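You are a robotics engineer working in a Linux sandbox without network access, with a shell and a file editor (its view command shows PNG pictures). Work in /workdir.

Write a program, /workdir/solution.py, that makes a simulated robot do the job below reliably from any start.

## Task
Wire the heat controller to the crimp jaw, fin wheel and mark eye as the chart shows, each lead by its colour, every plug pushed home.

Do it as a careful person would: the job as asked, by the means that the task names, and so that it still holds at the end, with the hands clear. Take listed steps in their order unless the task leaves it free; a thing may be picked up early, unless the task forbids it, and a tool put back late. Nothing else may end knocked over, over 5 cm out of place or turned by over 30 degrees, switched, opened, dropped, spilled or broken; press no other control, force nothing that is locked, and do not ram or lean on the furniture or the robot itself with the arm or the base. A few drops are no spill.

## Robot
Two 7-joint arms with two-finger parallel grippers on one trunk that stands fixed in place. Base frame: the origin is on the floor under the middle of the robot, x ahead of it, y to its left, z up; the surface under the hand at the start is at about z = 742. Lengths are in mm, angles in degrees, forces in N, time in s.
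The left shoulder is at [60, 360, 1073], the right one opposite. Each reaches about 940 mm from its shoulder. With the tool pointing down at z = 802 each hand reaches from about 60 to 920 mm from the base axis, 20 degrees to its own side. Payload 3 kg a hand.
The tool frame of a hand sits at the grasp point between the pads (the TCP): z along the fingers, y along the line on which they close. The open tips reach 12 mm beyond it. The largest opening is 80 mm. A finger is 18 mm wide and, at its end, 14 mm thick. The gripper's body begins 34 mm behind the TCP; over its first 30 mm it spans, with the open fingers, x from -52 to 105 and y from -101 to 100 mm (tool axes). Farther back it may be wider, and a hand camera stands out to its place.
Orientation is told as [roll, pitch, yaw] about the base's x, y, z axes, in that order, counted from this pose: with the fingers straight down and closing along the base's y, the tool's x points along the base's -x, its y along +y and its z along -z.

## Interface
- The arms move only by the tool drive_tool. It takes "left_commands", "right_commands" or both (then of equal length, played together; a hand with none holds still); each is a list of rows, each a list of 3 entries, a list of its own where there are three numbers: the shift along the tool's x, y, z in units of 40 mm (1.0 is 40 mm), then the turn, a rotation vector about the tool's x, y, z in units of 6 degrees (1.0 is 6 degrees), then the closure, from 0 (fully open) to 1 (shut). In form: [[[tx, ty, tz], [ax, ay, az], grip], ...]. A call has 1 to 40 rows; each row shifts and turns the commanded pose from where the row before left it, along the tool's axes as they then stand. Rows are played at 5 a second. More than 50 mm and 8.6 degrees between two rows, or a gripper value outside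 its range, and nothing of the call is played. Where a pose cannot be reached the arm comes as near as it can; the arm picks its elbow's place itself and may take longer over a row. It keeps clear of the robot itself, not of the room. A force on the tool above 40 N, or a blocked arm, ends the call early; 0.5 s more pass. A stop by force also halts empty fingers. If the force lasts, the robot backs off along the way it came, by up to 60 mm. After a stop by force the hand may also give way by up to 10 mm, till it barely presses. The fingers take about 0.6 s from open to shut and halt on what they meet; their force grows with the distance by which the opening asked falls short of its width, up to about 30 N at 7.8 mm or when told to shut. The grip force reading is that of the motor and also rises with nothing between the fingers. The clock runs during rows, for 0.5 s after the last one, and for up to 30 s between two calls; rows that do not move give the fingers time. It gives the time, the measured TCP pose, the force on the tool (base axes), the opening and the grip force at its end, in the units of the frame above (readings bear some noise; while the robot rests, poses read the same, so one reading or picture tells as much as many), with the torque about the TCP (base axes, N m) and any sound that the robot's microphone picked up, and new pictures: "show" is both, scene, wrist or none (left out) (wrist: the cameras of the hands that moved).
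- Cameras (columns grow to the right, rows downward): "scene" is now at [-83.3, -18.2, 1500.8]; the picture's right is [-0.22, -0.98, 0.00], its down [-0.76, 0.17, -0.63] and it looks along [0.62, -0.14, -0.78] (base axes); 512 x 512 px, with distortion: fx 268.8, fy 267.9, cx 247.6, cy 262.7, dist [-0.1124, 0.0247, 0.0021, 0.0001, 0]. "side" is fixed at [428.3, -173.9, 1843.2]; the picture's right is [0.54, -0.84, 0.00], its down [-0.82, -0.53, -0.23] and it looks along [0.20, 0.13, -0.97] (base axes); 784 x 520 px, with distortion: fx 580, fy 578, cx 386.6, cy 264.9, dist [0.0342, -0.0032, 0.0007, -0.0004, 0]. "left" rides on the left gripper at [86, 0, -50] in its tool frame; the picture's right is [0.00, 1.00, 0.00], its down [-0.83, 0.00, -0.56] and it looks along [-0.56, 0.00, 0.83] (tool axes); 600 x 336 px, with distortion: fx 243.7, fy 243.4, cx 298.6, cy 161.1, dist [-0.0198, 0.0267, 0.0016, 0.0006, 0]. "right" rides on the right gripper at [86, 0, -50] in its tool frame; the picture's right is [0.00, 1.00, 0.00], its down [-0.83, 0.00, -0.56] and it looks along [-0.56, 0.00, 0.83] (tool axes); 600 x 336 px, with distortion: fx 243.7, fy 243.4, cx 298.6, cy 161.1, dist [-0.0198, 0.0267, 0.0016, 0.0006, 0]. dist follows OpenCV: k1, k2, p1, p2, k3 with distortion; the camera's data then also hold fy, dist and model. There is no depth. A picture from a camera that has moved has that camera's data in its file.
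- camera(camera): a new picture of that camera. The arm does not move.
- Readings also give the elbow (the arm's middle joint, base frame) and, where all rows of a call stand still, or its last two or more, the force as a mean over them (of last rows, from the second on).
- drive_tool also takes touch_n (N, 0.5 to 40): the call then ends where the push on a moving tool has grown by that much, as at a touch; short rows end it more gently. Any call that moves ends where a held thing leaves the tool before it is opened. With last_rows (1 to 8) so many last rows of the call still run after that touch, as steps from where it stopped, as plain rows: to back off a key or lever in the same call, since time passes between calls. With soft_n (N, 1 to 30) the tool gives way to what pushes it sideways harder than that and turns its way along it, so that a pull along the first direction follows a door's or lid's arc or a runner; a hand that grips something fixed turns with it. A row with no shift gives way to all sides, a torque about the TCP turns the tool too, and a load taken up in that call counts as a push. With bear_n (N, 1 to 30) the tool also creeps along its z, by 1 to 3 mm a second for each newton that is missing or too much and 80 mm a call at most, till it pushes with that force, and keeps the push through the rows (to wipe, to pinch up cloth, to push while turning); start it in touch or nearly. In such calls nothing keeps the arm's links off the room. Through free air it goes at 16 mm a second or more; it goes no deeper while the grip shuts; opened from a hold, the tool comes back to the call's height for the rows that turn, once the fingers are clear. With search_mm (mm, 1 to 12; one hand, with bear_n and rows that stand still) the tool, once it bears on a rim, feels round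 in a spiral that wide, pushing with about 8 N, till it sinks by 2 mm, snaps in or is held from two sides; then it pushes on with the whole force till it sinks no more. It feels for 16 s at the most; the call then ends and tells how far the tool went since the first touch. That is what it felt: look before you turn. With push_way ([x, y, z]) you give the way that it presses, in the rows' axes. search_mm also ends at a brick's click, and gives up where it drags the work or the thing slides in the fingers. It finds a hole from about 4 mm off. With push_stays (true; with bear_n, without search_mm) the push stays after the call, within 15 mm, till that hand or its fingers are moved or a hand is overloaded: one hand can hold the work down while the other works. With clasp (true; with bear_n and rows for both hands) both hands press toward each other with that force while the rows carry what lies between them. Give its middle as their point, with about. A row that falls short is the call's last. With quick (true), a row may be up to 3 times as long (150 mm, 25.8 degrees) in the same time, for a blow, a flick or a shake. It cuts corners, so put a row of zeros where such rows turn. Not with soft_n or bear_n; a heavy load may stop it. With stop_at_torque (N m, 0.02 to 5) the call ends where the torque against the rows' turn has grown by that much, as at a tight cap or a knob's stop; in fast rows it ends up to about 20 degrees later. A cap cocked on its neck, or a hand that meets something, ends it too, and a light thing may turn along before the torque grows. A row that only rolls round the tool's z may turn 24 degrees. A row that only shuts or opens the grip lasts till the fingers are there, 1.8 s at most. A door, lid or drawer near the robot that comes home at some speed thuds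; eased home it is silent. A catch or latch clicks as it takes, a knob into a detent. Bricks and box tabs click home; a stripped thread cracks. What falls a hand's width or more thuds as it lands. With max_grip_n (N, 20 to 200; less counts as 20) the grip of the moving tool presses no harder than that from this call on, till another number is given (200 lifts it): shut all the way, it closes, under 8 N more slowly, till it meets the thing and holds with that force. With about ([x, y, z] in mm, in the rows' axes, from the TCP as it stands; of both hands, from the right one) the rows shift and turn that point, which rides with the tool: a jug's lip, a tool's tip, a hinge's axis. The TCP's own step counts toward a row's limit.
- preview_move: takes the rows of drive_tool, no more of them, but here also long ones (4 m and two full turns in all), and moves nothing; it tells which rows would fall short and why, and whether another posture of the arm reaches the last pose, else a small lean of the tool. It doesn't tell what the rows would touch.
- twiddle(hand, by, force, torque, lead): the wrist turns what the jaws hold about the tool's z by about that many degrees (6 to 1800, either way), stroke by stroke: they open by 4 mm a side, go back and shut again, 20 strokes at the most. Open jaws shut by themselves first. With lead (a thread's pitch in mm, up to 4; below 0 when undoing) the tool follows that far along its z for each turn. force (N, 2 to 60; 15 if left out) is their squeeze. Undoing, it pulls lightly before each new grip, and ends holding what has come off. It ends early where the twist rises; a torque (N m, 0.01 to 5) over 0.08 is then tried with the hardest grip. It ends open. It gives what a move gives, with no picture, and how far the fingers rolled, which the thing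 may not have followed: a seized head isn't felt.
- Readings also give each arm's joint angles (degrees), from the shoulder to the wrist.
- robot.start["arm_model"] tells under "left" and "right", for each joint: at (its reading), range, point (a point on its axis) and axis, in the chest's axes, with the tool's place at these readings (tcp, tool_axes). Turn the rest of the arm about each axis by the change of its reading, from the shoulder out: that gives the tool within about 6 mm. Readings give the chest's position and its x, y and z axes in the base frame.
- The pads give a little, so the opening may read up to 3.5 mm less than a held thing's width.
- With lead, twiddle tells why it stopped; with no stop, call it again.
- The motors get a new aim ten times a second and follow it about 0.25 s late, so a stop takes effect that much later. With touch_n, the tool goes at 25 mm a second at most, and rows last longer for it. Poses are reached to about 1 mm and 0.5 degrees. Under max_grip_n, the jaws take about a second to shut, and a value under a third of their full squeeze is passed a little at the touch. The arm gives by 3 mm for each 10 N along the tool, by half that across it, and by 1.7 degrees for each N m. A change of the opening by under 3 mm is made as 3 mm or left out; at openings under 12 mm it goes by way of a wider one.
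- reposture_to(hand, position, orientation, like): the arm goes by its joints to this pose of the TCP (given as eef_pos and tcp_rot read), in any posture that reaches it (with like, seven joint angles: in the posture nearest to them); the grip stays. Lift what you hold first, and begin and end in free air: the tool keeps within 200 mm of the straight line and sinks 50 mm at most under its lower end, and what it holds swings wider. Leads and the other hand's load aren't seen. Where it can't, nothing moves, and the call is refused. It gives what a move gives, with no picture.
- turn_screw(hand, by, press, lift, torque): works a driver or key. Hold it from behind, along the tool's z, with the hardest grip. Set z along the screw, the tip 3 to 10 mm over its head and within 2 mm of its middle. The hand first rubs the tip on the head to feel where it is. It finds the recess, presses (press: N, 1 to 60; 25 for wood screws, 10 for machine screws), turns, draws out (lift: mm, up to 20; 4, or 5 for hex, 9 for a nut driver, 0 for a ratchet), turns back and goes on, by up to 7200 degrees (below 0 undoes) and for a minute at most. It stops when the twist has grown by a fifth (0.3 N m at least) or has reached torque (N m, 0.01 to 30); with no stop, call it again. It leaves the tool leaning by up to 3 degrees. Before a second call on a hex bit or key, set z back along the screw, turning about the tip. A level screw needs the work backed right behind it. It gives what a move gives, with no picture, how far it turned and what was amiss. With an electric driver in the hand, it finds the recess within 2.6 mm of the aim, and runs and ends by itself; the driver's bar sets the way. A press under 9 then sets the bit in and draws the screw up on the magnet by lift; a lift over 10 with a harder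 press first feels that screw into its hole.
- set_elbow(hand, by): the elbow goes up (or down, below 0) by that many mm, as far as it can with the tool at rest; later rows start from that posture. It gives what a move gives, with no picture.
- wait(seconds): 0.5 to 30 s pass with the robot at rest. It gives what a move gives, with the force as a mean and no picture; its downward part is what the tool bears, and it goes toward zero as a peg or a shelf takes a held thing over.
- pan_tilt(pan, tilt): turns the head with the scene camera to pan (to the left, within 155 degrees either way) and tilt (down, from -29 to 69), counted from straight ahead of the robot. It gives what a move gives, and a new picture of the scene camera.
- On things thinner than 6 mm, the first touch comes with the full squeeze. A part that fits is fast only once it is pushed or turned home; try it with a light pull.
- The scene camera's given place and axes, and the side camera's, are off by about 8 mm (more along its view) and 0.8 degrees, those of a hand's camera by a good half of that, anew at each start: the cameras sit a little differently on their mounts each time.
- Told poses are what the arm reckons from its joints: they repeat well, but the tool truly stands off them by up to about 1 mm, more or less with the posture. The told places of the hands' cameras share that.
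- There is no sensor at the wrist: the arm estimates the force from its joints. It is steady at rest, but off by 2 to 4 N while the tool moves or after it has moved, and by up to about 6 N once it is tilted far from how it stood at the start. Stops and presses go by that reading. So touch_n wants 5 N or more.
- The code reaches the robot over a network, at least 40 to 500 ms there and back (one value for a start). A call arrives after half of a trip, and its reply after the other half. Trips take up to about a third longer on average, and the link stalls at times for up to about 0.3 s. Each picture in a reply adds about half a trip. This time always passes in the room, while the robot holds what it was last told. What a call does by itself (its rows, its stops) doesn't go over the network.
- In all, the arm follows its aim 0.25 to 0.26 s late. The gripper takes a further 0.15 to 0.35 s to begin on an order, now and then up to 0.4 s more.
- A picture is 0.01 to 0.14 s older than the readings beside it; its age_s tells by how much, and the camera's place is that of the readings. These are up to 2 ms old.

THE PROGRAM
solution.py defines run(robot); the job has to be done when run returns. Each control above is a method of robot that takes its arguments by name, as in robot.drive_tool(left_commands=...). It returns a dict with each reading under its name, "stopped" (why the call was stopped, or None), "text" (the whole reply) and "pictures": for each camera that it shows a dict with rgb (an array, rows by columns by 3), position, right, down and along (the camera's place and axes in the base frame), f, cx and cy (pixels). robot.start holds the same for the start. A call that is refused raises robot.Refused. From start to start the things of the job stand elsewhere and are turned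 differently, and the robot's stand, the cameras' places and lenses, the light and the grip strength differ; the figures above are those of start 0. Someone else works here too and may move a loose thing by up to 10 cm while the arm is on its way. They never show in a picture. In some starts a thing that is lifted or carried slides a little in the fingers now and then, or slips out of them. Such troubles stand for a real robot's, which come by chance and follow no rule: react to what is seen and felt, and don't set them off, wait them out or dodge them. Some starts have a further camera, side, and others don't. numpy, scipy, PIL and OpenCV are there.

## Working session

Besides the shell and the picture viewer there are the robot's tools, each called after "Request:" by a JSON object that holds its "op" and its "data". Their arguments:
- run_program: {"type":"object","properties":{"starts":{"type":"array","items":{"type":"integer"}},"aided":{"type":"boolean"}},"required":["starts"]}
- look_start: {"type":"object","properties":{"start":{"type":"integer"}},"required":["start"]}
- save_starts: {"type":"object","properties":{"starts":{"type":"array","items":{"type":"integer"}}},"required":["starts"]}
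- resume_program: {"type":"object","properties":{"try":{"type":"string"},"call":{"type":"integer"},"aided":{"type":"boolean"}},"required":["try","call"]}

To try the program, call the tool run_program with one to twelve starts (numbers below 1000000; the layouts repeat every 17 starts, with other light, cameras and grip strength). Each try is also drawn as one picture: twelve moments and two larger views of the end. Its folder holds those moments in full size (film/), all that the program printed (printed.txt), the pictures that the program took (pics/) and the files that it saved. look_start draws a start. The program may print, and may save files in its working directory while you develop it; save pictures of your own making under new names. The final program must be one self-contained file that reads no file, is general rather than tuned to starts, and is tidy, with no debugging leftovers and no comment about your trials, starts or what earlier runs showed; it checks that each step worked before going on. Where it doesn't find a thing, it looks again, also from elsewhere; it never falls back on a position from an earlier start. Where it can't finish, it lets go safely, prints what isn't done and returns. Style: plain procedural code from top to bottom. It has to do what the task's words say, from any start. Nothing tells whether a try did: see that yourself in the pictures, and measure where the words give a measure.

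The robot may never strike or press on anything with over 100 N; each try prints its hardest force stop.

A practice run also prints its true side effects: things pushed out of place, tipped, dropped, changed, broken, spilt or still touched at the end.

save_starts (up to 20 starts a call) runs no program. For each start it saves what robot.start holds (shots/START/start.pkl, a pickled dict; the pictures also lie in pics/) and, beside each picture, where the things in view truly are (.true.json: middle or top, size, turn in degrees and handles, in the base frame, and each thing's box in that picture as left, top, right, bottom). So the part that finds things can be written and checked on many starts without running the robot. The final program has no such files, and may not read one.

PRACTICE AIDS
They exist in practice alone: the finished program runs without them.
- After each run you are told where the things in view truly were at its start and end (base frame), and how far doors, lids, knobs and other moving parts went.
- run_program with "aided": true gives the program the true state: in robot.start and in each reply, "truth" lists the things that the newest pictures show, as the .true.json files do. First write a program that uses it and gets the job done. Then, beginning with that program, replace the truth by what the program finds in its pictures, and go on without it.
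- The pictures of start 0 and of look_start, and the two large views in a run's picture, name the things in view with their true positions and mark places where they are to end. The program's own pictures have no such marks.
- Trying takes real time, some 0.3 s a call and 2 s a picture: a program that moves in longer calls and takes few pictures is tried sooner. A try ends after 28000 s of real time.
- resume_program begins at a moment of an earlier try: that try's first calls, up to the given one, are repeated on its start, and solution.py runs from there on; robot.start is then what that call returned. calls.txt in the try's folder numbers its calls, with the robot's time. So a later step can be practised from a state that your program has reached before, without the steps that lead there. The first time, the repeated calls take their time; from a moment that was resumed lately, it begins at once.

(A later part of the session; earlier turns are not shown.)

```bash
cd /workdir/dev && cat src/10_head.py src/38_move.py src/40_grip.py
```

```text
"""Wires the heat controller to the crimp jaw, the fin wheel and the mark eye.

Lengths are in mm, angles in degrees, forces in N; places are in the base frame.
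"""
from itertools import combinations

import cv2
import numpy as np
from scipy.ndimage import map_coordinates
from scipy.optimize import least_squares, minimize
from scipy.spatial import cKDTree
from scipy.spatial.transform import Rotation

HANDS = ("left", "right")
SIDE = {"left": 1.0, "right": -1.0}
SHOULDERS = np.array([[60.0, 360.0, 0.0], [60.0, -360.0, 0.0]])
UP = np.array([0.0, 0.0, 1.0])
TOOL_DOWN = np.diag([-1.0, 1.0, -1.0])

# The wiring chart: a lead's colour, and the two sockets that it joins.
CHART = {
    "green": (("controller", "1"), ("crimp jaw", "probe")),
    "red": (("controller", "2"), ("crimp jaw", "heat")),
    "yellow": (("controller", "3"), ("mark eye", "signal")),
    "blue": (("controller", "4"), ("fin wheel", "probe")),
    "orange": (("controller", "5"), ("fin wheel", "heat")),
}
COLOURS = tuple(CHART)


# ---------------------------------------------------------------- moving

FULL_OPENING = 80.0
WORK_TILT = 45.0
ELBOW_HEIGHT = 1160.0
WORK_POSTURES = ([-70.0, 35.0, 80.0, 130.0, -95.0, 35.0, -100.0], [-30.0, 25.0, 55.0, 125.0, -70.0, 45.0, -110.0])


def box_points(low, high):
    spans = [np.linspace(a, b, int((b - a) / 14.0) + 2) for a, b in zip(low, high)]
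    points = np.stack(np.meshgrid(*spans), axis=-1).reshape(-1, 3)
    return points[((points == low) | (points == high)).any(axis=1)]


# The hand's outside in the tool's axes: fingers, body, the plug on its back, camera and wrist.
HAND_POINTS = np.concatenate([
    box_points((-9, -26, -6), (9, 26, 11.5)), box_points((-9, -40, -36), (9, 40, -20)),
    box_points((-20, -100, -115), (20, 100, -36)), box_points((-52, -15, -85), (-28, 15, -50)),
    [(x, y, z) for x, z in ((50, -75), (75.5, -66), (85, -59), (94.5, -52), (103.5, -62), (112.5, -73), (94.5, -88))
     for y in (-16, 0, 16)],
    box_points((-45, -45, -200), (45, 45, -115))])


def fingertip_drop(tilt):
    """How far the fingers' lowest edge lies under the TCP."""
    return 11.5 * np.cos(np.radians(tilt)) + 9.0 * abs(np.sin(np.radians(tilt)))


def clearance(cell, poses):
    """The least room between the hand and the devices, the seated plugs or what stands behind them."""
    behind = np.array([[-900.0, -400.0, 0.0], [900.0, -100.0, 500.0]])
    boxes = np.array([*device_boxes(cell), behind, *(seated_box(cell, socket) for socket in cell["seated"])])
    least = np.inf
    for pose in [poses[0]] + poses_along(poses[0], poses[1:], 20.0, 10.0):
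        place, axes = frame_of(pose)
        points = row_measures(cell, place + HAND_POINTS @ axes.T)[:, None]
        least = min(least, np.maximum(boxes[:, 0] - points, points - boxes[:, 1]).max(axis=2).min())
    return least


def note_reply(cell, reply):
    cell["reply"] = reply
    for hand in HANDS:
        cell["frame"][hand] = told_frame(reply, hand)


def height_of(cell, hand):
    return cell["frame"][hand][0][2] - cell["bench"]


def rows_through(cell, hand, goals, stride=35.0, swing=7.0):
    """The rows that take a hand from its commanded pose through the goals, and the pose after each."""
    place, axes = cell["aim"][hand]
    rows, after = [], []
    for pose in poses_along(cell["pose"][hand], goals, stride, swing):
        goal, goal_axes = frame_of(pose)
        twist = Rotation.from_matrix(axes.T @ goal_axes).as_rotvec(degrees=True)
        count = int(np.linalg.norm(twist) / (swing + 1.5)) + 1
        for share in np.arange(count, 0, -1):
            shift = (goal - place) / share
            rows.append([(axes.T @ shift / 40.0).tolist(), (twist / count / 6.0).tolist(), cell["closure"][hand]])
            place, axes = place + shift, axes @ Rotation.from_rotvec(twist / count, degrees=True).as_matrix()
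            after.append(pose)
    return rows, after


def drive(cell, ways, opening=None, stride=35.0, look=False, pressing=False, **options):
    """Leads each hand through its goals, feeling its way if it starts low. Tells whether they all got there."""
    plans = {}
    for hand, goals in ways.items():
        if height_of(cell, hand) < 100.0 and not pressing:
            options.setdefault("touch_n", 20.0)
        if opening is not None:
            cell["closure"][hand] = 1.0 - opening / FULL_OPENING
        plans[hand] = rows_through(cell, hand, goals, stride)
    count = max(len(rows) for rows, _ in plans.values()) + 2 * look
    for hand, (rows, after) in plans.items():
        after += [after[-1]] * (count - len(rows))
        rows += [[[0, 0, 0], [0, 0, 0], cell["closure"][hand]]] * (count - len(rows))
    for first in range(0, count, 40):
        last = min(first + 40, count)
        if look and last == count:
            options["show"] = "wrist"
        reply = cell["robot"].drive_tool(**{hand + "_commands": rows[first:last] for hand, (rows, _) in plans.items()},
                                         **options)
        note_reply(cell, reply)
        arrived = not reply["stopped"]
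        for hand, (_, after) in plans.items():
            place, axes = cell["frame"][hand]
            goal, goal_axes = frame_of(after[last - 1])
            miss = max(np.linalg.norm(goal - place), 1.3 * angle_between(goal_axes, axes))
            if reply["stopped"] or (miss > 1.6 and not pressing):
                nearest = min(after[first:last], key=lambda pose: np.linalg.norm(pose[:3] - place)
                              + angle_between(frame_of(pose)[1], axes))
                cell["aim"][hand], cell["pose"][hand] = (place, axes), pose_of((place, axes), nearest[3])
                arrived = arrived and miss < 4.0
            else:
                cell["aim"][hand], cell["pose"][hand] = (goal, goal_axes), after[last - 1]
        if not arrived:
            return False
    return True


def set_opening(cell, hand, opening):
    """Works the fingers with the hand at rest, and gives the opening that they came to."""
    cell["closure"][hand] = 1.0 - opening / FULL_OPENING
    reached = np.inf
    for _ in range(3):
        note_reply(cell, cell["robot"].drive_tool(**{hand + "_commands": [[[0, 0, 0], [0, 0, 0], cell["closure"][hand]]]}))
        before, reached = reached, cell["reply"][hand + "_opening"]
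        if abs(reached - opening) < 2.0 or abs(reached - before) < 0.3:
            break
    return reached


def in_reach(cell, hand, goals):
    rows, _ = rows_through(cell, hand, goals, stride=150.0, swing=25.0)
    try:
        return "every row is in reach" in cell["robot"].preview_move(**{hand + "_commands": rows[:40]})["text"]
    except cell["robot"].Refused:
        return False


def take_posture(cell, hand, pose):
    """Brings an arm by its joints into the posture with the elbow out, in which it can work low and leaning."""
    if height_of(cell, hand) < 170.0:
        return False
    place, axes = frame_of(pose)
    angles = Rotation.from_matrix(axes @ TOOL_DOWN).as_euler("xyz", degrees=True)
    for joints in WORK_POSTURES:
        try:
            note_reply(cell, cell["robot"].reposture_to(hand=hand, position=place.tolist(), orientation=angles.tolist(),
                                                        like=joints))
        except cell["robot"].Refused:
            continue
        cell["aim"][hand] = cell["frame"][hand]
        cell["pose"][hand] = pose_of(cell["frame"][hand], pose[3])
        return np.linalg.norm(cell["frame"][hand][0] - place) < 5.0
    return False


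def lower_elbow(cell, hand):
    """Brings an elbow that has crept up back down, the tool at rest. Tells whether it stands outward, as it should."""
    shoulder, elbow = SHOULDERS[HANDS.index(hand)], np.array(cell["reply"][hand + "_elbow"])
    outward = -SIDE[hand] * (elbow - shoulder) @ rightward(bearing(cell["frame"][hand][0] - shoulder))
    if outward > 40.0 and elbow[2] > ELBOW_HEIGHT + 35.0:
        try:
            note_reply(cell, cell["robot"].set_elbow(hand=hand, by=float(ELBOW_HEIGHT - elbow[2])))
        except cell["robot"].Refused:
            return False
    return outward > 40.0


def view_of(cell, hand):
    """The picture that came with the last reply, or else a new one."""
    picture = (cell["reply"].get("pictures") or {}).get(hand) or cell["robot"].camera(camera=hand)["pictures"][hand]
    return dict(make_view(picture, cell["mount"][hand]), white=cell["white"][hand])


# ---------------------------------------------------------------- choosing a grip

GRIP_BACK = 6.5
GRIP_RISE = 9.0
PLUG_OPENING = 21.0
CABLE_OPENING = 15.0
CARRY_RISE = 85.0
LOOK_GAP = 40.0


def note_failure(cell, colour, place, kind, weight=1.0):
    cell["failures"].append({"colour": colour, "place": place, "kind": kind, "weight": weight})


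def failures_at(cell, colour, place, kind):
    return sum(failure["weight"] for failure in cell["failures"]
               if (failure["colour"], failure["kind"]) == (colour, kind) and np.linalg.norm(failure["place"][:2] - place[:2]) < 14.0)


def things_in_the_way(sight, plug):
    """The places that cables cover, and those that other plugs cover."""
    cables = np.concatenate(list(sight["covered"].values()))
    along, across = along_and_across(cables, plug["place"], plug["yaw"])
    cables = cables[(along < -30.0) | (along > 12.0) | (np.abs(across) > 10.5)]
    along, across = (values.reshape(-1, 1) for values in np.meshgrid(np.arange(-22.0, 27.0, GRID_STEP),
                                                                     np.arange(-6.0, 6.1, GRID_STEP)))
    plugs = [other["place"] + along * ahead(other["yaw"]) + across * rightward(other["yaw"])
             for other in sight["plugs"] if other is not plug and other["score"] > PLUG_SURE]
    return cables, np.concatenate(plugs + [np.zeros((0, 3))])


def crowding(things, pose, opening, spared=0.0):
    """The area of cables and plugs that the hand would come down on, or catch besides what it is to grip."""
    lean = abs(pose[4]) / WORK_TILT
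    along, across = along_and_across(things[0], pose[:3], pose[3])
    under = (np.abs(along - 2.0 * lean) < 11.0 - 4.5 * lean) & (np.abs(across) < opening / 2 + 14.5) & (np.abs(across) >= spared)
    along, across = along_and_across(things[1], pose[:3], pose[3])
    beside = (np.abs(along - 2.0 * lean) < 11.0 + 2.0 * lean) & (np.abs(across) < opening / 2 + 14.5)
    behind = (lean > 0.9) & (np.abs(along + 72.0) < 6.0) & (np.abs(across) < 15.0)
    return (under.sum() + 2 * beside.sum() + behind.sum()) * GRID_STEP ** 2


def grip_pose(cell, plug):
    place = plug["place"] - GRIP_BACK * ahead(plug["yaw"]) + GRIP_RISE * UP
    return pose_at(place, cell["yaw"] + wrap(plug["yaw"] - cell["yaw"]), WORK_TILT)


def socket_pose(cell, socket, gap):
    """The hand's pose with the held plug's tip this far before the socket."""
    place = socket_place(cell, socket) - (gap + PLUG_TIP + GRIP_BACK) * ahead(cell["yaw"])
    return pose_at((*place[:2], cell["bench"] + SOCKET_HEIGHT + GRIP_RISE), cell["yaw"], WORK_TILT)


def carry_way(cell, grip, socket):
    """The poses from a grip to the place before the socket, or None if the hand has no room for them."""
    goal = socket_pose(cell, socket, LOOK_GAP)
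    for back in (0.0, 35.0, 70.0):
        lifted = shifted(grip, CARRY_RISE * UP)
        way = [lifted, shifted(lifted, -back * ahead(cell["yaw"])), shifted(goal, (lifted[2] - goal[2]) * UP), goal]
        if clearance(cell, [grip] + way) > 4.0:
            return way
    return None


def ready_to_plug(cell, sight, plug, socket):
    """Whether a plug can be taken as it lies and brought straight to its socket; less room will do once shifts were tried."""
    grip, leeway = grip_pose(cell, plug), 14.0 + 20.0 * len(cell["shifts"][plug["colour"]])
    return (plug["score"] > PLUG_SURE and failures_at(cell, plug["colour"], plug["place"], "plug") < 1.0
            and abs(grip[3] - cell["yaw"]) < 85.0 and crowding(things_in_the_way(sight, plug), grip, PLUG_OPENING) < leeway
            and carry_way(cell, grip, socket) is not None)


def shifting_ways(cell, sight, plug, spot):
    """Ways to take a plug by its body or its cable from above and lay it at the spot, the best first."""
    things = things_in_the_way(sight, plug)
    holds = [{"place": plug["place"] - distance * ahead(plug["yaw"]), "yaw": plug["yaw"], "distance": distance}
             for distance in (5.0, 10.0, 0.0, -11.0) if plug["score"] > PLUG_SURE]
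    holds += [hold for hold in trace_cable(sight, plug) if hold["distance"] > 36.0]
    along, across = along_and_across(things[0], plug["place"], plug["yaw"])
    crossed = np.sum((along > -25.0) & (along < 30.0) & (np.abs(across) < 15.0)) > 8
    swing, ways = wrap(spot["yaw"] - plug["yaw"]), []
    for hold in holds:
        on_cable = hold["distance"] > 30.0
        opening = CABLE_OPENING if on_cable else PLUG_OPENING
        turned = wrap(hold["yaw"] - cell["yaw"])
        for flip in (0.0, 180.0, -180.0):
            for tilt in (20.0, 0.0, 35.0, -20.0):
                height = cell["bench"] + fingertip_drop(tilt) + (0.6 if on_cable else 1.6)
                grip = pose_at((*hold["place"][:2], height), cell["yaw"] + turned + flip, tilt)
                laid = pose_at(spot["place"] + turn("z", swing) @ (grip[:3] - plug["place"]), grip[3] + swing, tilt)
                cost = ((4.0 if on_cable else 1.5) * crowding(things, grip, opening, 4.5 * on_cable)
                        + abs(hold["distance"] - 5.0) + 0.5 * abs(tilt - 15.0) + 0.2 * abs(turned + flip) + 0.2 * abs(flip)
                        + 120.0 * failures_at(cell, plug["colour"], hold["place"], "hold"))
                if abs(turned + flip) < 230.0:
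                    ways.append({"cost": cost, "grip": grip, "laid": laid, "opening": opening, "hold": hold})
    for way in sorted(ways, key=lambda way: way["cost"]):
        grip, laid, height = way["grip"], way["laid"], 55.0 + 0.4 * max(way["hold"]["distance"], 0.0)
        if clearance(cell, [grip, shifted(grip, 150.0 * UP)]) > 5.0:
            drawn = shifted(grip, 10.0 * UP - 45.0 * crossed * ahead(way["hold"]["yaw"]))
            drawn = shifted(drawn, -max(75.0 - row_measures(cell, plug["place"])[1] - 45.0 * crossed, 0.0) * ahead(cell["yaw"]))
            way["carry"] = [shifted(grip, 8.0 * UP), drawn, shifted(drawn, height * UP), shifted(laid, height * UP),
                            shifted(laid, 14.0 * UP)]
            if clearance(cell, way["carry"] + [laid]) > 4.0:
                yield way
```

```bash
cd /workdir/dev && cat src/55_look.py src/60_job.py
```

```text
# ---------------------------------------------------------------- looking round

def find_devices(cell):
    """Sets up the cameras and finds the four devices. Tells whether it did."""
    pictures, errors = [], {hand: [] for hand in HANDS}

    def look_from(poses):
        drive(cell, {hand: [pose] for hand, pose in zip(HANDS, poses)}, opening=FULL_OPENING, look=True)
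        for hand in cell["reply"].get("pictures") or {}:
            pictures.append((hand, cell["reply"]["pictures"][hand]))
            errors[hand].append(find_mount_error(cell["reply"], hand))
            best = sorted(errors[hand], key=lambda fit: -fit[1])[:3]
            cell["mount"][hand] = np.median([error for error, _ in best], axis=0)
        return [make_view(picture, cell["mount"][hand]) for hand, picture in pictures]

    controller = None
    for x, z, pairs in ((480.0, 1000.0, ((40.0, -400.0), (300.0, -130.0))), (430.0, 960.0, ((170.0, -260.0), (420.0, 0.0)))):
        for pair in pairs:
            views = look_from([pose_at((x, y, z), 180.0, -20.0) for y in pair])
        controller = fit_device("controller", search_controller(views), views)
        if controller and controller["score"] > 0.8:
            break
    else:
        return False
    cell.update(devices={"controller": controller["place"]}, yaw=controller["yaw"],
                bench=controller["place"][2] - SOCKET_HEIGHT)

    for out, up, pairs in ((140.0, 195.0, ((-130.0, 330.0), (-300.0, 130.0))), (190.0, 165.0, ((-380.0, 420.0), (-200.0, 230.0)))):
        first = len(pictures)
        for pair in pairs:
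            views = look_from([pose_at(row_place(cell, right, out, up), cell["yaw"] + 180.0, -22.0) for right in pair])
        fits = {name: fit_device(name, controller if name == "controller" else search_beside(name, controller, views[first:]),
                                 views) for name in DEVICES}
        if all(fit and fit["score"] > 0.72 for fit in fits.values()):
            cell.update(devices={name: fit["place"] for name, fit in fits.items()},
                        yaw=float(np.median([fit["yaw"] for fit in fits.values()])),
                        bench=float(np.median([fit["place"][2] for fit in fits.values()])) - SOCKET_HEIGHT)
            cell["white"] = {hand: bench_colour(cell, [view for view, (owner, _) in zip(views, pictures) if owner == hand])
                             for hand in HANDS}
            return True
    return False


def rest_pose(cell, hand):
    """Where a hand waits, clear of the work and of the other hand."""
    return pose_at((560.0, 520.0 * SIDE[hand], cell["bench"] + 250.0), 35.0 * SIDE[hand], 20.0)


def survey_pose(cell, hand, number):
    """One of the two poses from which a hand looks down on its half of the bench; they vary from round to round."""
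    right = {"left": (-290.0, -100.0), "right": (100.0, 300.0)}[hand][number]
    sway = (0.0, 1.0, -1.0)[cell["round"] % 3]
    return pose_at(row_place(cell, right + 40.0 * sway, 115.0 + 30.0 * number, 215.0), cell["yaw"], 22.0)


def rise(cell, hand):
    """Takes a hand gently from where it worked to free air above the devices; where it is held, it first gives way."""
    give = np.zeros(3)
    for push in (12.0, 16.0, 22.0):
        if height_of(cell, hand) > 190.0:
            return
        here, idle = shifted(cell["pose"][hand], give), np.array(cell["reply"][hand + "_contact_force"])
        _, out, up = row_measures(cell, here[:3])
        high = shifted(here, (215.0 - up) * UP - max(110.0 - out, 0.0) * ahead(cell["yaw"]))
        drive(cell, {hand: [here, shifted(here, max(95.0 - up, 0.0) * UP), high]}, stride=10.0, touch_n=push)
        pull = cell["reply"][hand + "_contact_force"] - idle
        give = 15.0 * pull / (np.linalg.norm(pull) + 3.0)


def travel(cell, hand, goal):
    """Takes an empty hand through free air to a pose, by a change of posture where it can't get there otherwise."""
    rise(cell, hand)
    if not drive(cell, {hand: [goal]}) or not lower_elbow(cell, hand):
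        take_posture(cell, hand, goal)


def survey_bench(cell):
    """Looks down on the whole bench from two places with each hand. Gives the sights by hand."""
    views = {hand: [] for hand in HANDS}
    for number in (0, 1):
        poses = {hand: [survey_pose(cell, hand, number)] for hand in HANDS}
        if not drive(cell, poses, opening=FULL_OPENING, look=True):
            for hand in HANDS:
                travel(cell, hand, poses[hand][0])
        for hand in HANDS:
            views[hand].append(view_of(cell, hand))
    if not cell["seated"]:
        cell["hue limits"] = learn_hue_limits(cell, views["left"] + views["right"])
    return {hand: [read_bench(cell, view) for view in views[hand]] for hand in HANDS}


def hangs_on_hand(sights):
    """Whether a piece of a lead went along with the camera from one sight to the next."""
    common = sum(np.minimum(*(sight["masks"][colour] for sight in sights)) for colour in COLOURS)
    return cv2.erode((common > 0.5).astype(np.uint8), np.ones((5, 5)))[len(common) // 2:].sum() > 60


def still_seated(cell, sights, colour, socket):
    """Whether some sight shows a plug of that colour at its place in the socket."""
    home = cell["seated"][socket]["grip"][:3] + GRIP_BACK * ahead(cell["yaw"]) - GRIP_RISE * UP
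    for sight in sights:
        if project(sight["view"], home)[2]:
            plug = fit_plug(sight["view"], sight["masks"][colour], home)
            if plug["score"] > 0.8 and abs(wrap(plug["yaw"] - cell["yaw"])) < 20.0:
                return True
    return False


# ---------------------------------------------------------------- handling a plug

NOSE = PLUG_TIP - SEATED_DEPTH
FIRM_PUSH = 29.0


def look_closely(cell, hand, plug):
    """Holds the camera over a plug. Gives the sight and the plug in it, or None if it isn't there any more."""
    right, out, _ = row_measures(cell, plug["place"] - 20.0 * ahead(plug["yaw"]))
    hover = pose_at(row_place(cell, right, max(out + 25.0, 85.0), 125.0), cell["yaw"], 27.0)
    way = [shifted(hover, 70.0 * UP), hover]
    if not drive(cell, {hand: way}, opening=FULL_OPENING, look=True):
        travel(cell, hand, shifted(hover, 90.0 * UP))
        drive(cell, {hand: way}, look=True)
    sight = read_bench(cell, view_of(cell, hand))
    lower_elbow(cell, hand)
    near = [other for other in sight["plugs"]
            if other["colour"] == plug["colour"] and np.linalg.norm(other["place"] - plug["place"]) < 30.0]
    return sight, min(near, key=lambda other: np.linalg.norm(other["place"] - plug["place"]) - 60.0 * other["score"],
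                      default=None)


def approach(cell, hand, grip):
    """The poses from where the hand is to just above a grip."""
    here, above = cell["pose"][hand], shifted(grip, 26.0 * UP)
    for height in (70.0, 110.0, 170.0):
        way = [shifted(here, max(grip[2] + height - here[2], 0.0) * UP), shifted(grip, height * UP), above]
        if clearance(cell, [here] + way) > 4.0:
            break
    return way


def lower_fingers(cell, hand, grip, feel, slack):
    """Lowers the open fingers to a grip, by way of the bench if they are to feel for it.

    Tells whether they got there, or were stopped by no more than the slack above it.
    """
    drop = fingertip_drop(grip[4])
    spare = grip[2] - drop - cell["bench"]
    doubt = 2.0 if cell["felt"] else 4.0
    goal = shifted(grip, -(spare + doubt + 2.5) * UP) if feel else grip
    if drive(cell, {hand: [goal]}, stride=3.0, touch_n=6.5):
        return not feel
    level = cell["frame"][hand][0][2] - drop
    if not cell["reply"]["stopped"] or level > cell["bench"] + max(doubt, spare + slack):
        return False
    if level > cell["bench"] + doubt:
        return True
    if feel and hand not in cell["felt"]:
        cell["felt"][hand] = level
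        cell["bench"] = float(np.mean(list(cell["felt"].values())))
    return drive(cell, {hand: [pose_at((*grip[:2], level + drop + spare), *grip[3:])]})


def take(cell, hand, plug, grip, opening, hold=None):
    """Grips a plug, or its cable at a hold, after a last look. Gives the opening then, or None."""
    drive(cell, {hand: approach(cell, hand, grip)}, opening=opening, stride=25.0, look=True)
    if np.linalg.norm(cell["frame"][hand][0] - grip[:3] - 26.0 * UP) > 4.0:
        return None
    view = view_of(cell, hand)
    mask = lead_masks(cell, view, slack=8.0)[plug["colour"]]
    if opening == CABLE_OPENING:
        across = np.arange(-8.0, 8.1, 0.5)
        strip = plane_grid(np.append(grip[:2], cell["bench"] + 3.0), rightward(grip[3]), ahead(grip[3]), across, np.arange(-6.0, 6.1))
        shares = sample(view, mask, strip).mean(axis=0)
        if shares.sum() < 4.0:
            return None
        grip = shifted(grip, np.average(across, weights=shares) * rightward(grip[3]))
    else:
        seen = fit_plug(view, mask, plug["place"])
        turned = wrap(seen["yaw"] - plug["yaw"])
        if seen["score"] < 0.7 or abs(turned) > 12.0 or np.linalg.norm(seen["place"] - plug["place"]) > 7.0:
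            return None
        grip = grip + np.append(seen["place"] - plug["place"], (turned, 0.0))
    if abs(cell["reply"][hand + "_opening"] - opening) > 2.0:
        set_opening(cell, hand, opening)
    drive(cell, {hand: [shifted(grip, 17.0 * UP)]})
    if not lower_fingers(cell, hand, grip, hand not in cell["felt"] or opening == CABLE_OPENING, 4.5 if hold else 1.0):
        return None
    return set_opening(cell, hand, 0.0)


def let_go(cell, hand, opening):
    """Opens the fingers and draws them up clear; where a cable catches on them, goes back and slips out from under it."""
    for _ in range(3):
        set_opening(cell, hand, opening)
        here, idle = cell["pose"][hand], np.array(cell["reply"][hand + "_contact_force"])
        back = 15.0 * (row_measures(cell, here[:3])[1] < 60.0) * ahead(cell["yaw"])
        way = [shifted(here, 18.0 * UP), shifted(here, max(cell["bench"] + 110.0 - here[2], 30.0) * UP - back)]
        if drive(cell, {hand: way}, stride=5.0, touch_n=9.0) or not cell["reply"]["stopped"]:
            return
        pull = (cell["reply"][hand + "_contact_force"] - idle) * [1.0, 1.0, 0.0]
        eased = shifted(here, 25.0 * pull / (np.linalg.norm(pull) + 1.0))
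        drive(cell, {hand: [eased if clearance(cell, [here, eased]) > 3.0 else here]}, stride=5.0, touch_n=9.0)
        opening = 60.0


def lay_down(cell, hand, opening):
    """Lowers what the hand holds onto the bench under it and lets go."""
    here = cell["pose"][hand]
    low = pose_at((*here[:2], cell["bench"] + fingertip_drop(here[4]) + 2.0), *here[3:])
    drive(cell, {hand: [low]}, stride=4.0, touch_n=7.0)
    let_go(cell, hand, opening)


def holds_something(cell, hand):
    return cell["reply"][hand + "_opening"] > 1.5


def carry(cell, hand, way, look=False):
    """Carries what the hand holds along a way, and tells whether it got there; if it is held back, it gives way a little."""
    start = cell["pose"][hand]
    if drive(cell, {hand: way}, stride=12.0, look=look, touch_n=13.0) and holds_something(cell, hand):
        return True
    if holds_something(cell, hand):
        here = cell["pose"][hand]
        back = np.append(start[:2] - here[:2], 0.0)
        eased = shifted(here, back * min(45.0 / (np.linalg.norm(back) + 1.0), 1.0))
        if clearance(cell, [here, eased]) > 3.0:
            drive(cell, {hand: [eased]}, stride=12.0, touch_n=13.0)
    return False


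def put_back(cell, hand, grip, opening):
    """Lays what the hand still holds down: where it is if there is room, else where it was taken."""
    if not holds_something(cell, hand):
        let_go(cell, hand, 40.0)
        return
    here = cell["pose"][hand]
    if row_measures(cell, here[:3])[1] < 100.0 or clearance(cell, [here, np.append(here[:2], np.append(grip[2], here[3:]))]) < 4.0:
        height = max(here[2], grip[2] + CARRY_RISE)
        drive(cell, {hand: [shifted(here, (height - here[2]) * UP), shifted(grip, (height - grip[2]) * UP)]},
              stride=12.0, touch_n=13.0)
    lay_down(cell, hand, opening)


def shift_plug(cell, hand, plug, way):
    """Moves a plug in one of the shifting ways. Tells whether it did."""
    width = take(cell, hand, plug, way["grip"], way["opening"], way["hold"])
    if width is None or not (1.5 < width < 6.0 if way["opening"] == CABLE_OPENING else 9.0 < width < 15.2):
        let_go(cell, hand, way["opening"] + 3.0)
        return False
    opening = 42.0 if way["opening"] == CABLE_OPENING else 26.0
    if not carry(cell, hand, way["carry"]):
        put_back(cell, hand, way["grip"], 42.0)
        return False
    lay_down(cell, hand, opening)
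    return True


def held_tip(cell, hand, view, colour):
    """How far the held plug's tip stands before the TCP, or None if the picture doesn't show it held."""
    mask = lead_masks(cell, view, slack=8.0)[colour]
    place, axes = cell["frame"][hand]
    yaw, backs = pose_of((place, axes), cell["yaw"])[3], np.arange(-4.0, 18.0, 0.25)
    along, across = np.meshgrid(np.arange(-5.75, 6.0, 0.5), np.arange(-3.0, 3.1, 1.0))
    edge = place + (PLUG_RADIUS - GRIP_RISE) * UP + (along[..., None] + 7.0) * ahead(yaw) + across[..., None] * rightward(yaw)
    steps = [(sample(view, mask, edge + back * ahead(yaw)) * -np.sign(along)).mean() * 2 for back in backs]
    return PLUG_TIP + backs[np.argmax(steps)] if max(steps) > 0.4 else None


def heard_snap(cell):
    return "snap" in str(cell["reply"].get("heard"))


def ease_off(cell, hand):
    """Takes the push off a hand that presses toward the devices."""
    forward = ahead(cell["yaw"])
    ahead_by = (cell["pose"][hand][:3] - cell["frame"][hand][0]) @ forward
    if ahead_by > 1.0:
        drive(cell, {hand: [shifted(cell["pose"][hand], (1.0 - ahead_by) * forward)]}, stride=4.0, pressing=True)


def push_home(cell, hand, home, short):
    """Pushes the held plug step by step toward the pose where it is home, from so far short of it.

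    Ends at the snap, under a firm push or where the plug bears on the rim. Tells whether it snapped.
    """
    forward, idle = ahead(cell["yaw"]), np.array(cell["reply"][hand + "_contact_force"])
    while short > -16.0:
        stopped = not drive(cell, {hand: [shifted(home, -short * forward)]}, stride=2.0, pressing=True)
        left = (home[:3] - cell["frame"][hand][0]) @ forward
        force = (idle - cell["reply"][hand + "_contact_force"]) @ forward
        if heard_snap(cell) or stopped or force > FIRM_PUSH or (force > 9.0 and left > NOSE - 1.5) or left < -NOSE:
            break
        short -= min(2.5, (FIRM_PUSH + 3.0 - force) / 5.0)
    snapped = heard_snap(cell)
    ease_off(cell, hand)
    return snapped


def feel_home(cell, hand, home):
    """Feels round for the hole with a plug that bears on the rim, and pushes on. Tells whether it snapped in."""
    way = cell["frame"][hand][1].T @ ahead(cell["yaw"])
    note_reply(cell, cell["robot"].drive_tool(**{hand + "_commands": [[[0, 0, 0], [0, 0, 0], 1.0]] * 3},
                                              bear_n=FIRM_PUSH, search_mm=8.0, push_way=way.tolist()))
    cell["aim"][hand], cell["pose"][hand] = cell["frame"][hand], pose_of(cell["frame"][hand], cell["yaw"])
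    short = (home[:3] - cell["frame"][hand][0]) @ ahead(cell["yaw"])
    return bool(cell["reply"]["stopped"]) and (heard_snap(cell) or (short < NOSE - 2.5 and push_home(cell, hand, home, short)))


def insert(cell, hand, colour, socket, height):
    """Lines the held plug up with its socket and pushes it home. Tells whether it is home."""
    forward, before = ahead(cell["yaw"]), cell["pose"][hand]
    view = view_of(cell, hand)
    tip = held_tip(cell, hand, view, colour)
    mouth = find_socket(cell, view, socket, np.append(socket_place(cell, socket)[:2], height - GRIP_RISE))
    if tip is None or mouth is None or not 12.0 < cell["reply"][hand + "_opening"] < 15.0 or not 27.5 < tip < 42.0:
        return False
    entry = pose_at(mouth - tip * forward + GRIP_RISE * UP, cell["yaw"], WORK_TILT)
    near = shifted(entry, -5.0 * forward)
    if drive(cell, {hand: [shifted(entry, -14.0 * forward), near]}, stride=5.0, touch_n=10.0):
        miss = near[:3] - cell["frame"][hand][0]
        home = shifted(entry, NOSE * forward + 0.6 * (miss - (miss @ forward) * forward))
        if push_home(cell, hand, home, NOSE - 2.0) or feel_home(cell, hand, home):
            cell["shifts"][colour] = []
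            place = cell["frame"][hand][0] + (tip - PLUG_TIP - GRIP_BACK) * forward
            cell["seated"][socket] = {"hand": hand, "grip": pose_at(place, cell["yaw"], WORK_TILT)}
            return True
    drive(cell, {hand: [shifted(cell["pose"][hand], -22.0 * forward), before]}, stride=6.0)
    return False


def plug_in(cell, hand, plug, socket):
    """Takes a plug from the bench and pushes it home in the socket. Tells whether it did."""
    width = take(cell, hand, plug, grip_pose(cell, plug), PLUG_OPENING)
    if width is None or not 12.0 < width < 15.0:
        let_go(cell, hand, PLUG_OPENING + 3.0)
        note_failure(cell, plug["colour"], plug["place"], "plug")
        return False
    grip, height = cell["pose"][hand], cell["frame"][hand][0][2] + SOCKET_HEIGHT - PLUG_RADIUS
    way = carry_way(cell, grip, socket)
    if way and carry(cell, hand, way, look=True) and insert(cell, hand, plug["colour"], socket, height):
        let_go(cell, hand, 26.0)
        return True
    put_back(cell, hand, grip, 26.0)
    note_failure(cell, plug["colour"], plug["place"], "plug", 0.5)
    return False


def press_again(cell, socket):
    """Grips a seated plug and presses it home once more; if the fingers find none, the socket counts as empty again."""
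    hand, grip = cell["seated"][socket]["hand"], cell["seated"][socket]["grip"]
    if not drive(cell, {hand: approach(cell, hand, grip)}, opening=26.0, stride=25.0):
        return
    if drive(cell, {hand: [grip]}, stride=4.0, touch_n=8.0):
        if set_opening(cell, hand, 0.0) > 8.0:
            push_home(cell, hand, grip, -2.5)
        else:
            del cell["seated"][socket]
    let_go(cell, hand, 26.0)


def shake_off(cell, hand):
    """Frees a hand of a lead that hangs on a finger: down to the bench, then sideways out from under it."""
    right = row_measures(cell, cell["pose"][hand][:3])[0]
    low = pose_at(row_place(cell, right, 200.0, 24.0), cell["yaw"], 15.0)
    drive(cell, {hand: [shifted(low, 150.0 * UP), low]}, opening=25.0, stride=12.0, touch_n=9.0)
    low = cell["pose"][hand]
    set_opening(cell, hand, FULL_OPENING)
    drive(cell, {hand: [shifted(low, side * rightward(cell["yaw"])) for side in (-35.0, 35.0, 0.0)]}, stride=12.0, touch_n=9.0)
    let_go(cell, hand, FULL_OPENING)
    travel(cell, hand, survey_pose(cell, hand, 0))


# ---------------------------------------------------------------- the job

ROUNDS = 50


def attempt(cell, hand, plug, socket, spot):
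    """Has one hand plug a plug in, or move it to the spot if one is given. Tells whether the other hand need not try."""
    sight, seen = look_closely(cell, hand, plug)
    if seen is None:
        note_failure(cell, plug["colour"], plug["place"], "look")
        return True
    if np.linalg.norm(seen["place"] - plug["place"]) < 8.0 and abs(wrap(seen["yaw"] - plug["yaw"])) < 10.0:
        seen["score"] = max(seen["score"], plug["score"])
    if spot is None:
        if not ready_to_plug(cell, sight, seen, socket):
            note_failure(cell, plug["colour"], plug["place"], "plug")
            return True
        grip = grip_pose(cell, seen)
        way = approach(cell, hand, grip) + [grip] + carry_way(cell, grip, socket) + [socket_pose(cell, socket, -16.0)]
        if not in_reach(cell, hand, way):
            return False
        plug_in(cell, hand, seen, socket)
        return True
    for way, _ in zip(shifting_ways(cell, sight, seen, spot), range(14)):
        if in_reach(cell, hand, approach(cell, hand, way["grip"]) + [way["grip"]] + way["carry"] + [way["laid"]]):
            shift_plug(cell, hand, seen, way)
            note_failure(cell, plug["colour"], way["hold"]["place"], "hold")
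            return True
    return False


def work_on(cell, plug, socket, spot):
    """Makes a move with the nearer hand, or else with the other one if that isn't too far from its side."""
    sides = np.array([plug["place"][1], (spot["place"] if spot else socket_place(cell, socket))[1]])
    if spot:
        cell["shifts"][plug["colour"]].append(spot["place"])
    for rank, hand in enumerate(sorted(HANDS, key=lambda hand: -SIDE[hand] * sides.mean())):
        if rank == 0 or (SIDE[hand] * sides).min() > -220.0:
            idle = HANDS[1 - HANDS.index(hand)]
            travel(cell, idle, rest_pose(cell, idle))
            settled = attempt(cell, hand, plug, socket, spot)
            travel(cell, hand, survey_pose(cell, hand, 0))
            if settled:
                return
    note_failure(cell, plug["colour"], plug["place"], *(("look", 0.2) if spot else ("plug", 1.0)))


def try_seats(cell, sockets):
    """Has the hands that seated these plugs try them again. Tells whether they are all still in."""
    for hand, idle in (HANDS, HANDS[::-1]):
        own = [socket for socket, seat in cell["seated"].items() if socket in sockets and seat["hand"] == hand]
        if own:
            travel(cell, idle, rest_pose(cell, idle))
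            travel(cell, hand, survey_pose(cell, hand, 0))
            for socket in sorted(own, key=lambda socket: -SIDE[hand] * socket_place(cell, socket)[1]):
                press_again(cell, socket)
                lower_elbow(cell, hand)
            travel(cell, hand, survey_pose(cell, hand, 0))
    return all(socket in cell["seated"] for socket in sockets)


def wire_all(cell):
    """Surveys the bench and makes one move, again and again, till every plug is seated or the rounds are used up."""
    for hand in HANDS:
        take_posture(cell, hand, shifted(survey_pose(cell, hand, 0), 25.0 * UP))
    for cell["round"] in range(ROUNDS):
        sights = survey_bench(cell)
        laden = [hand for hand in HANDS if hangs_on_hand(sights[hand])]
        for hand in laden:
            shake_off(cell, hand)
        if laden:
            continue
        sights = sights["left"] + sights["right"]
        complete = len(cell["seated"]) == 2 * len(CHART)
        if not try_seats(cell, [socket for colour, sockets in CHART.items() for socket in sockets if socket in cell["seated"]
                                and (complete or not still_seated(cell, sights, colour, socket))]):
            continue
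        if complete:
            return
        move = choose_move(cell, merge_sights(sights))
        if move:
            work_on(cell, *move)


def run(robot):
    cell = {"robot": robot, "bench": BENCH_NOMINAL, "round": 0, "frame": {}, "closure": dict.fromkeys(HANDS, 0.0), "mount": {},
            "seated": {}, "felt": {}, "failures": [], "shifts": {colour: [] for colour in COLOURS}}
    note_reply(cell, robot.start)
    cell["aim"] = dict(cell["frame"])
    cell["pose"] = {hand: pose_of(cell["frame"][hand], 180.0) for hand in HANDS}
    if not find_devices(cell):
        print("Not done: the devices were not found, so no lead is plugged in.")
        return
    wire_all(cell)
    for hand in HANDS:
        travel(cell, hand, rest_pose(cell, hand))
    for colour, sockets in CHART.items():
        for socket in sockets:
            if socket not in cell["seated"]:
                print(f"Not done: the {colour} lead is not plugged into {socket[0]} {socket[1]}.")
```

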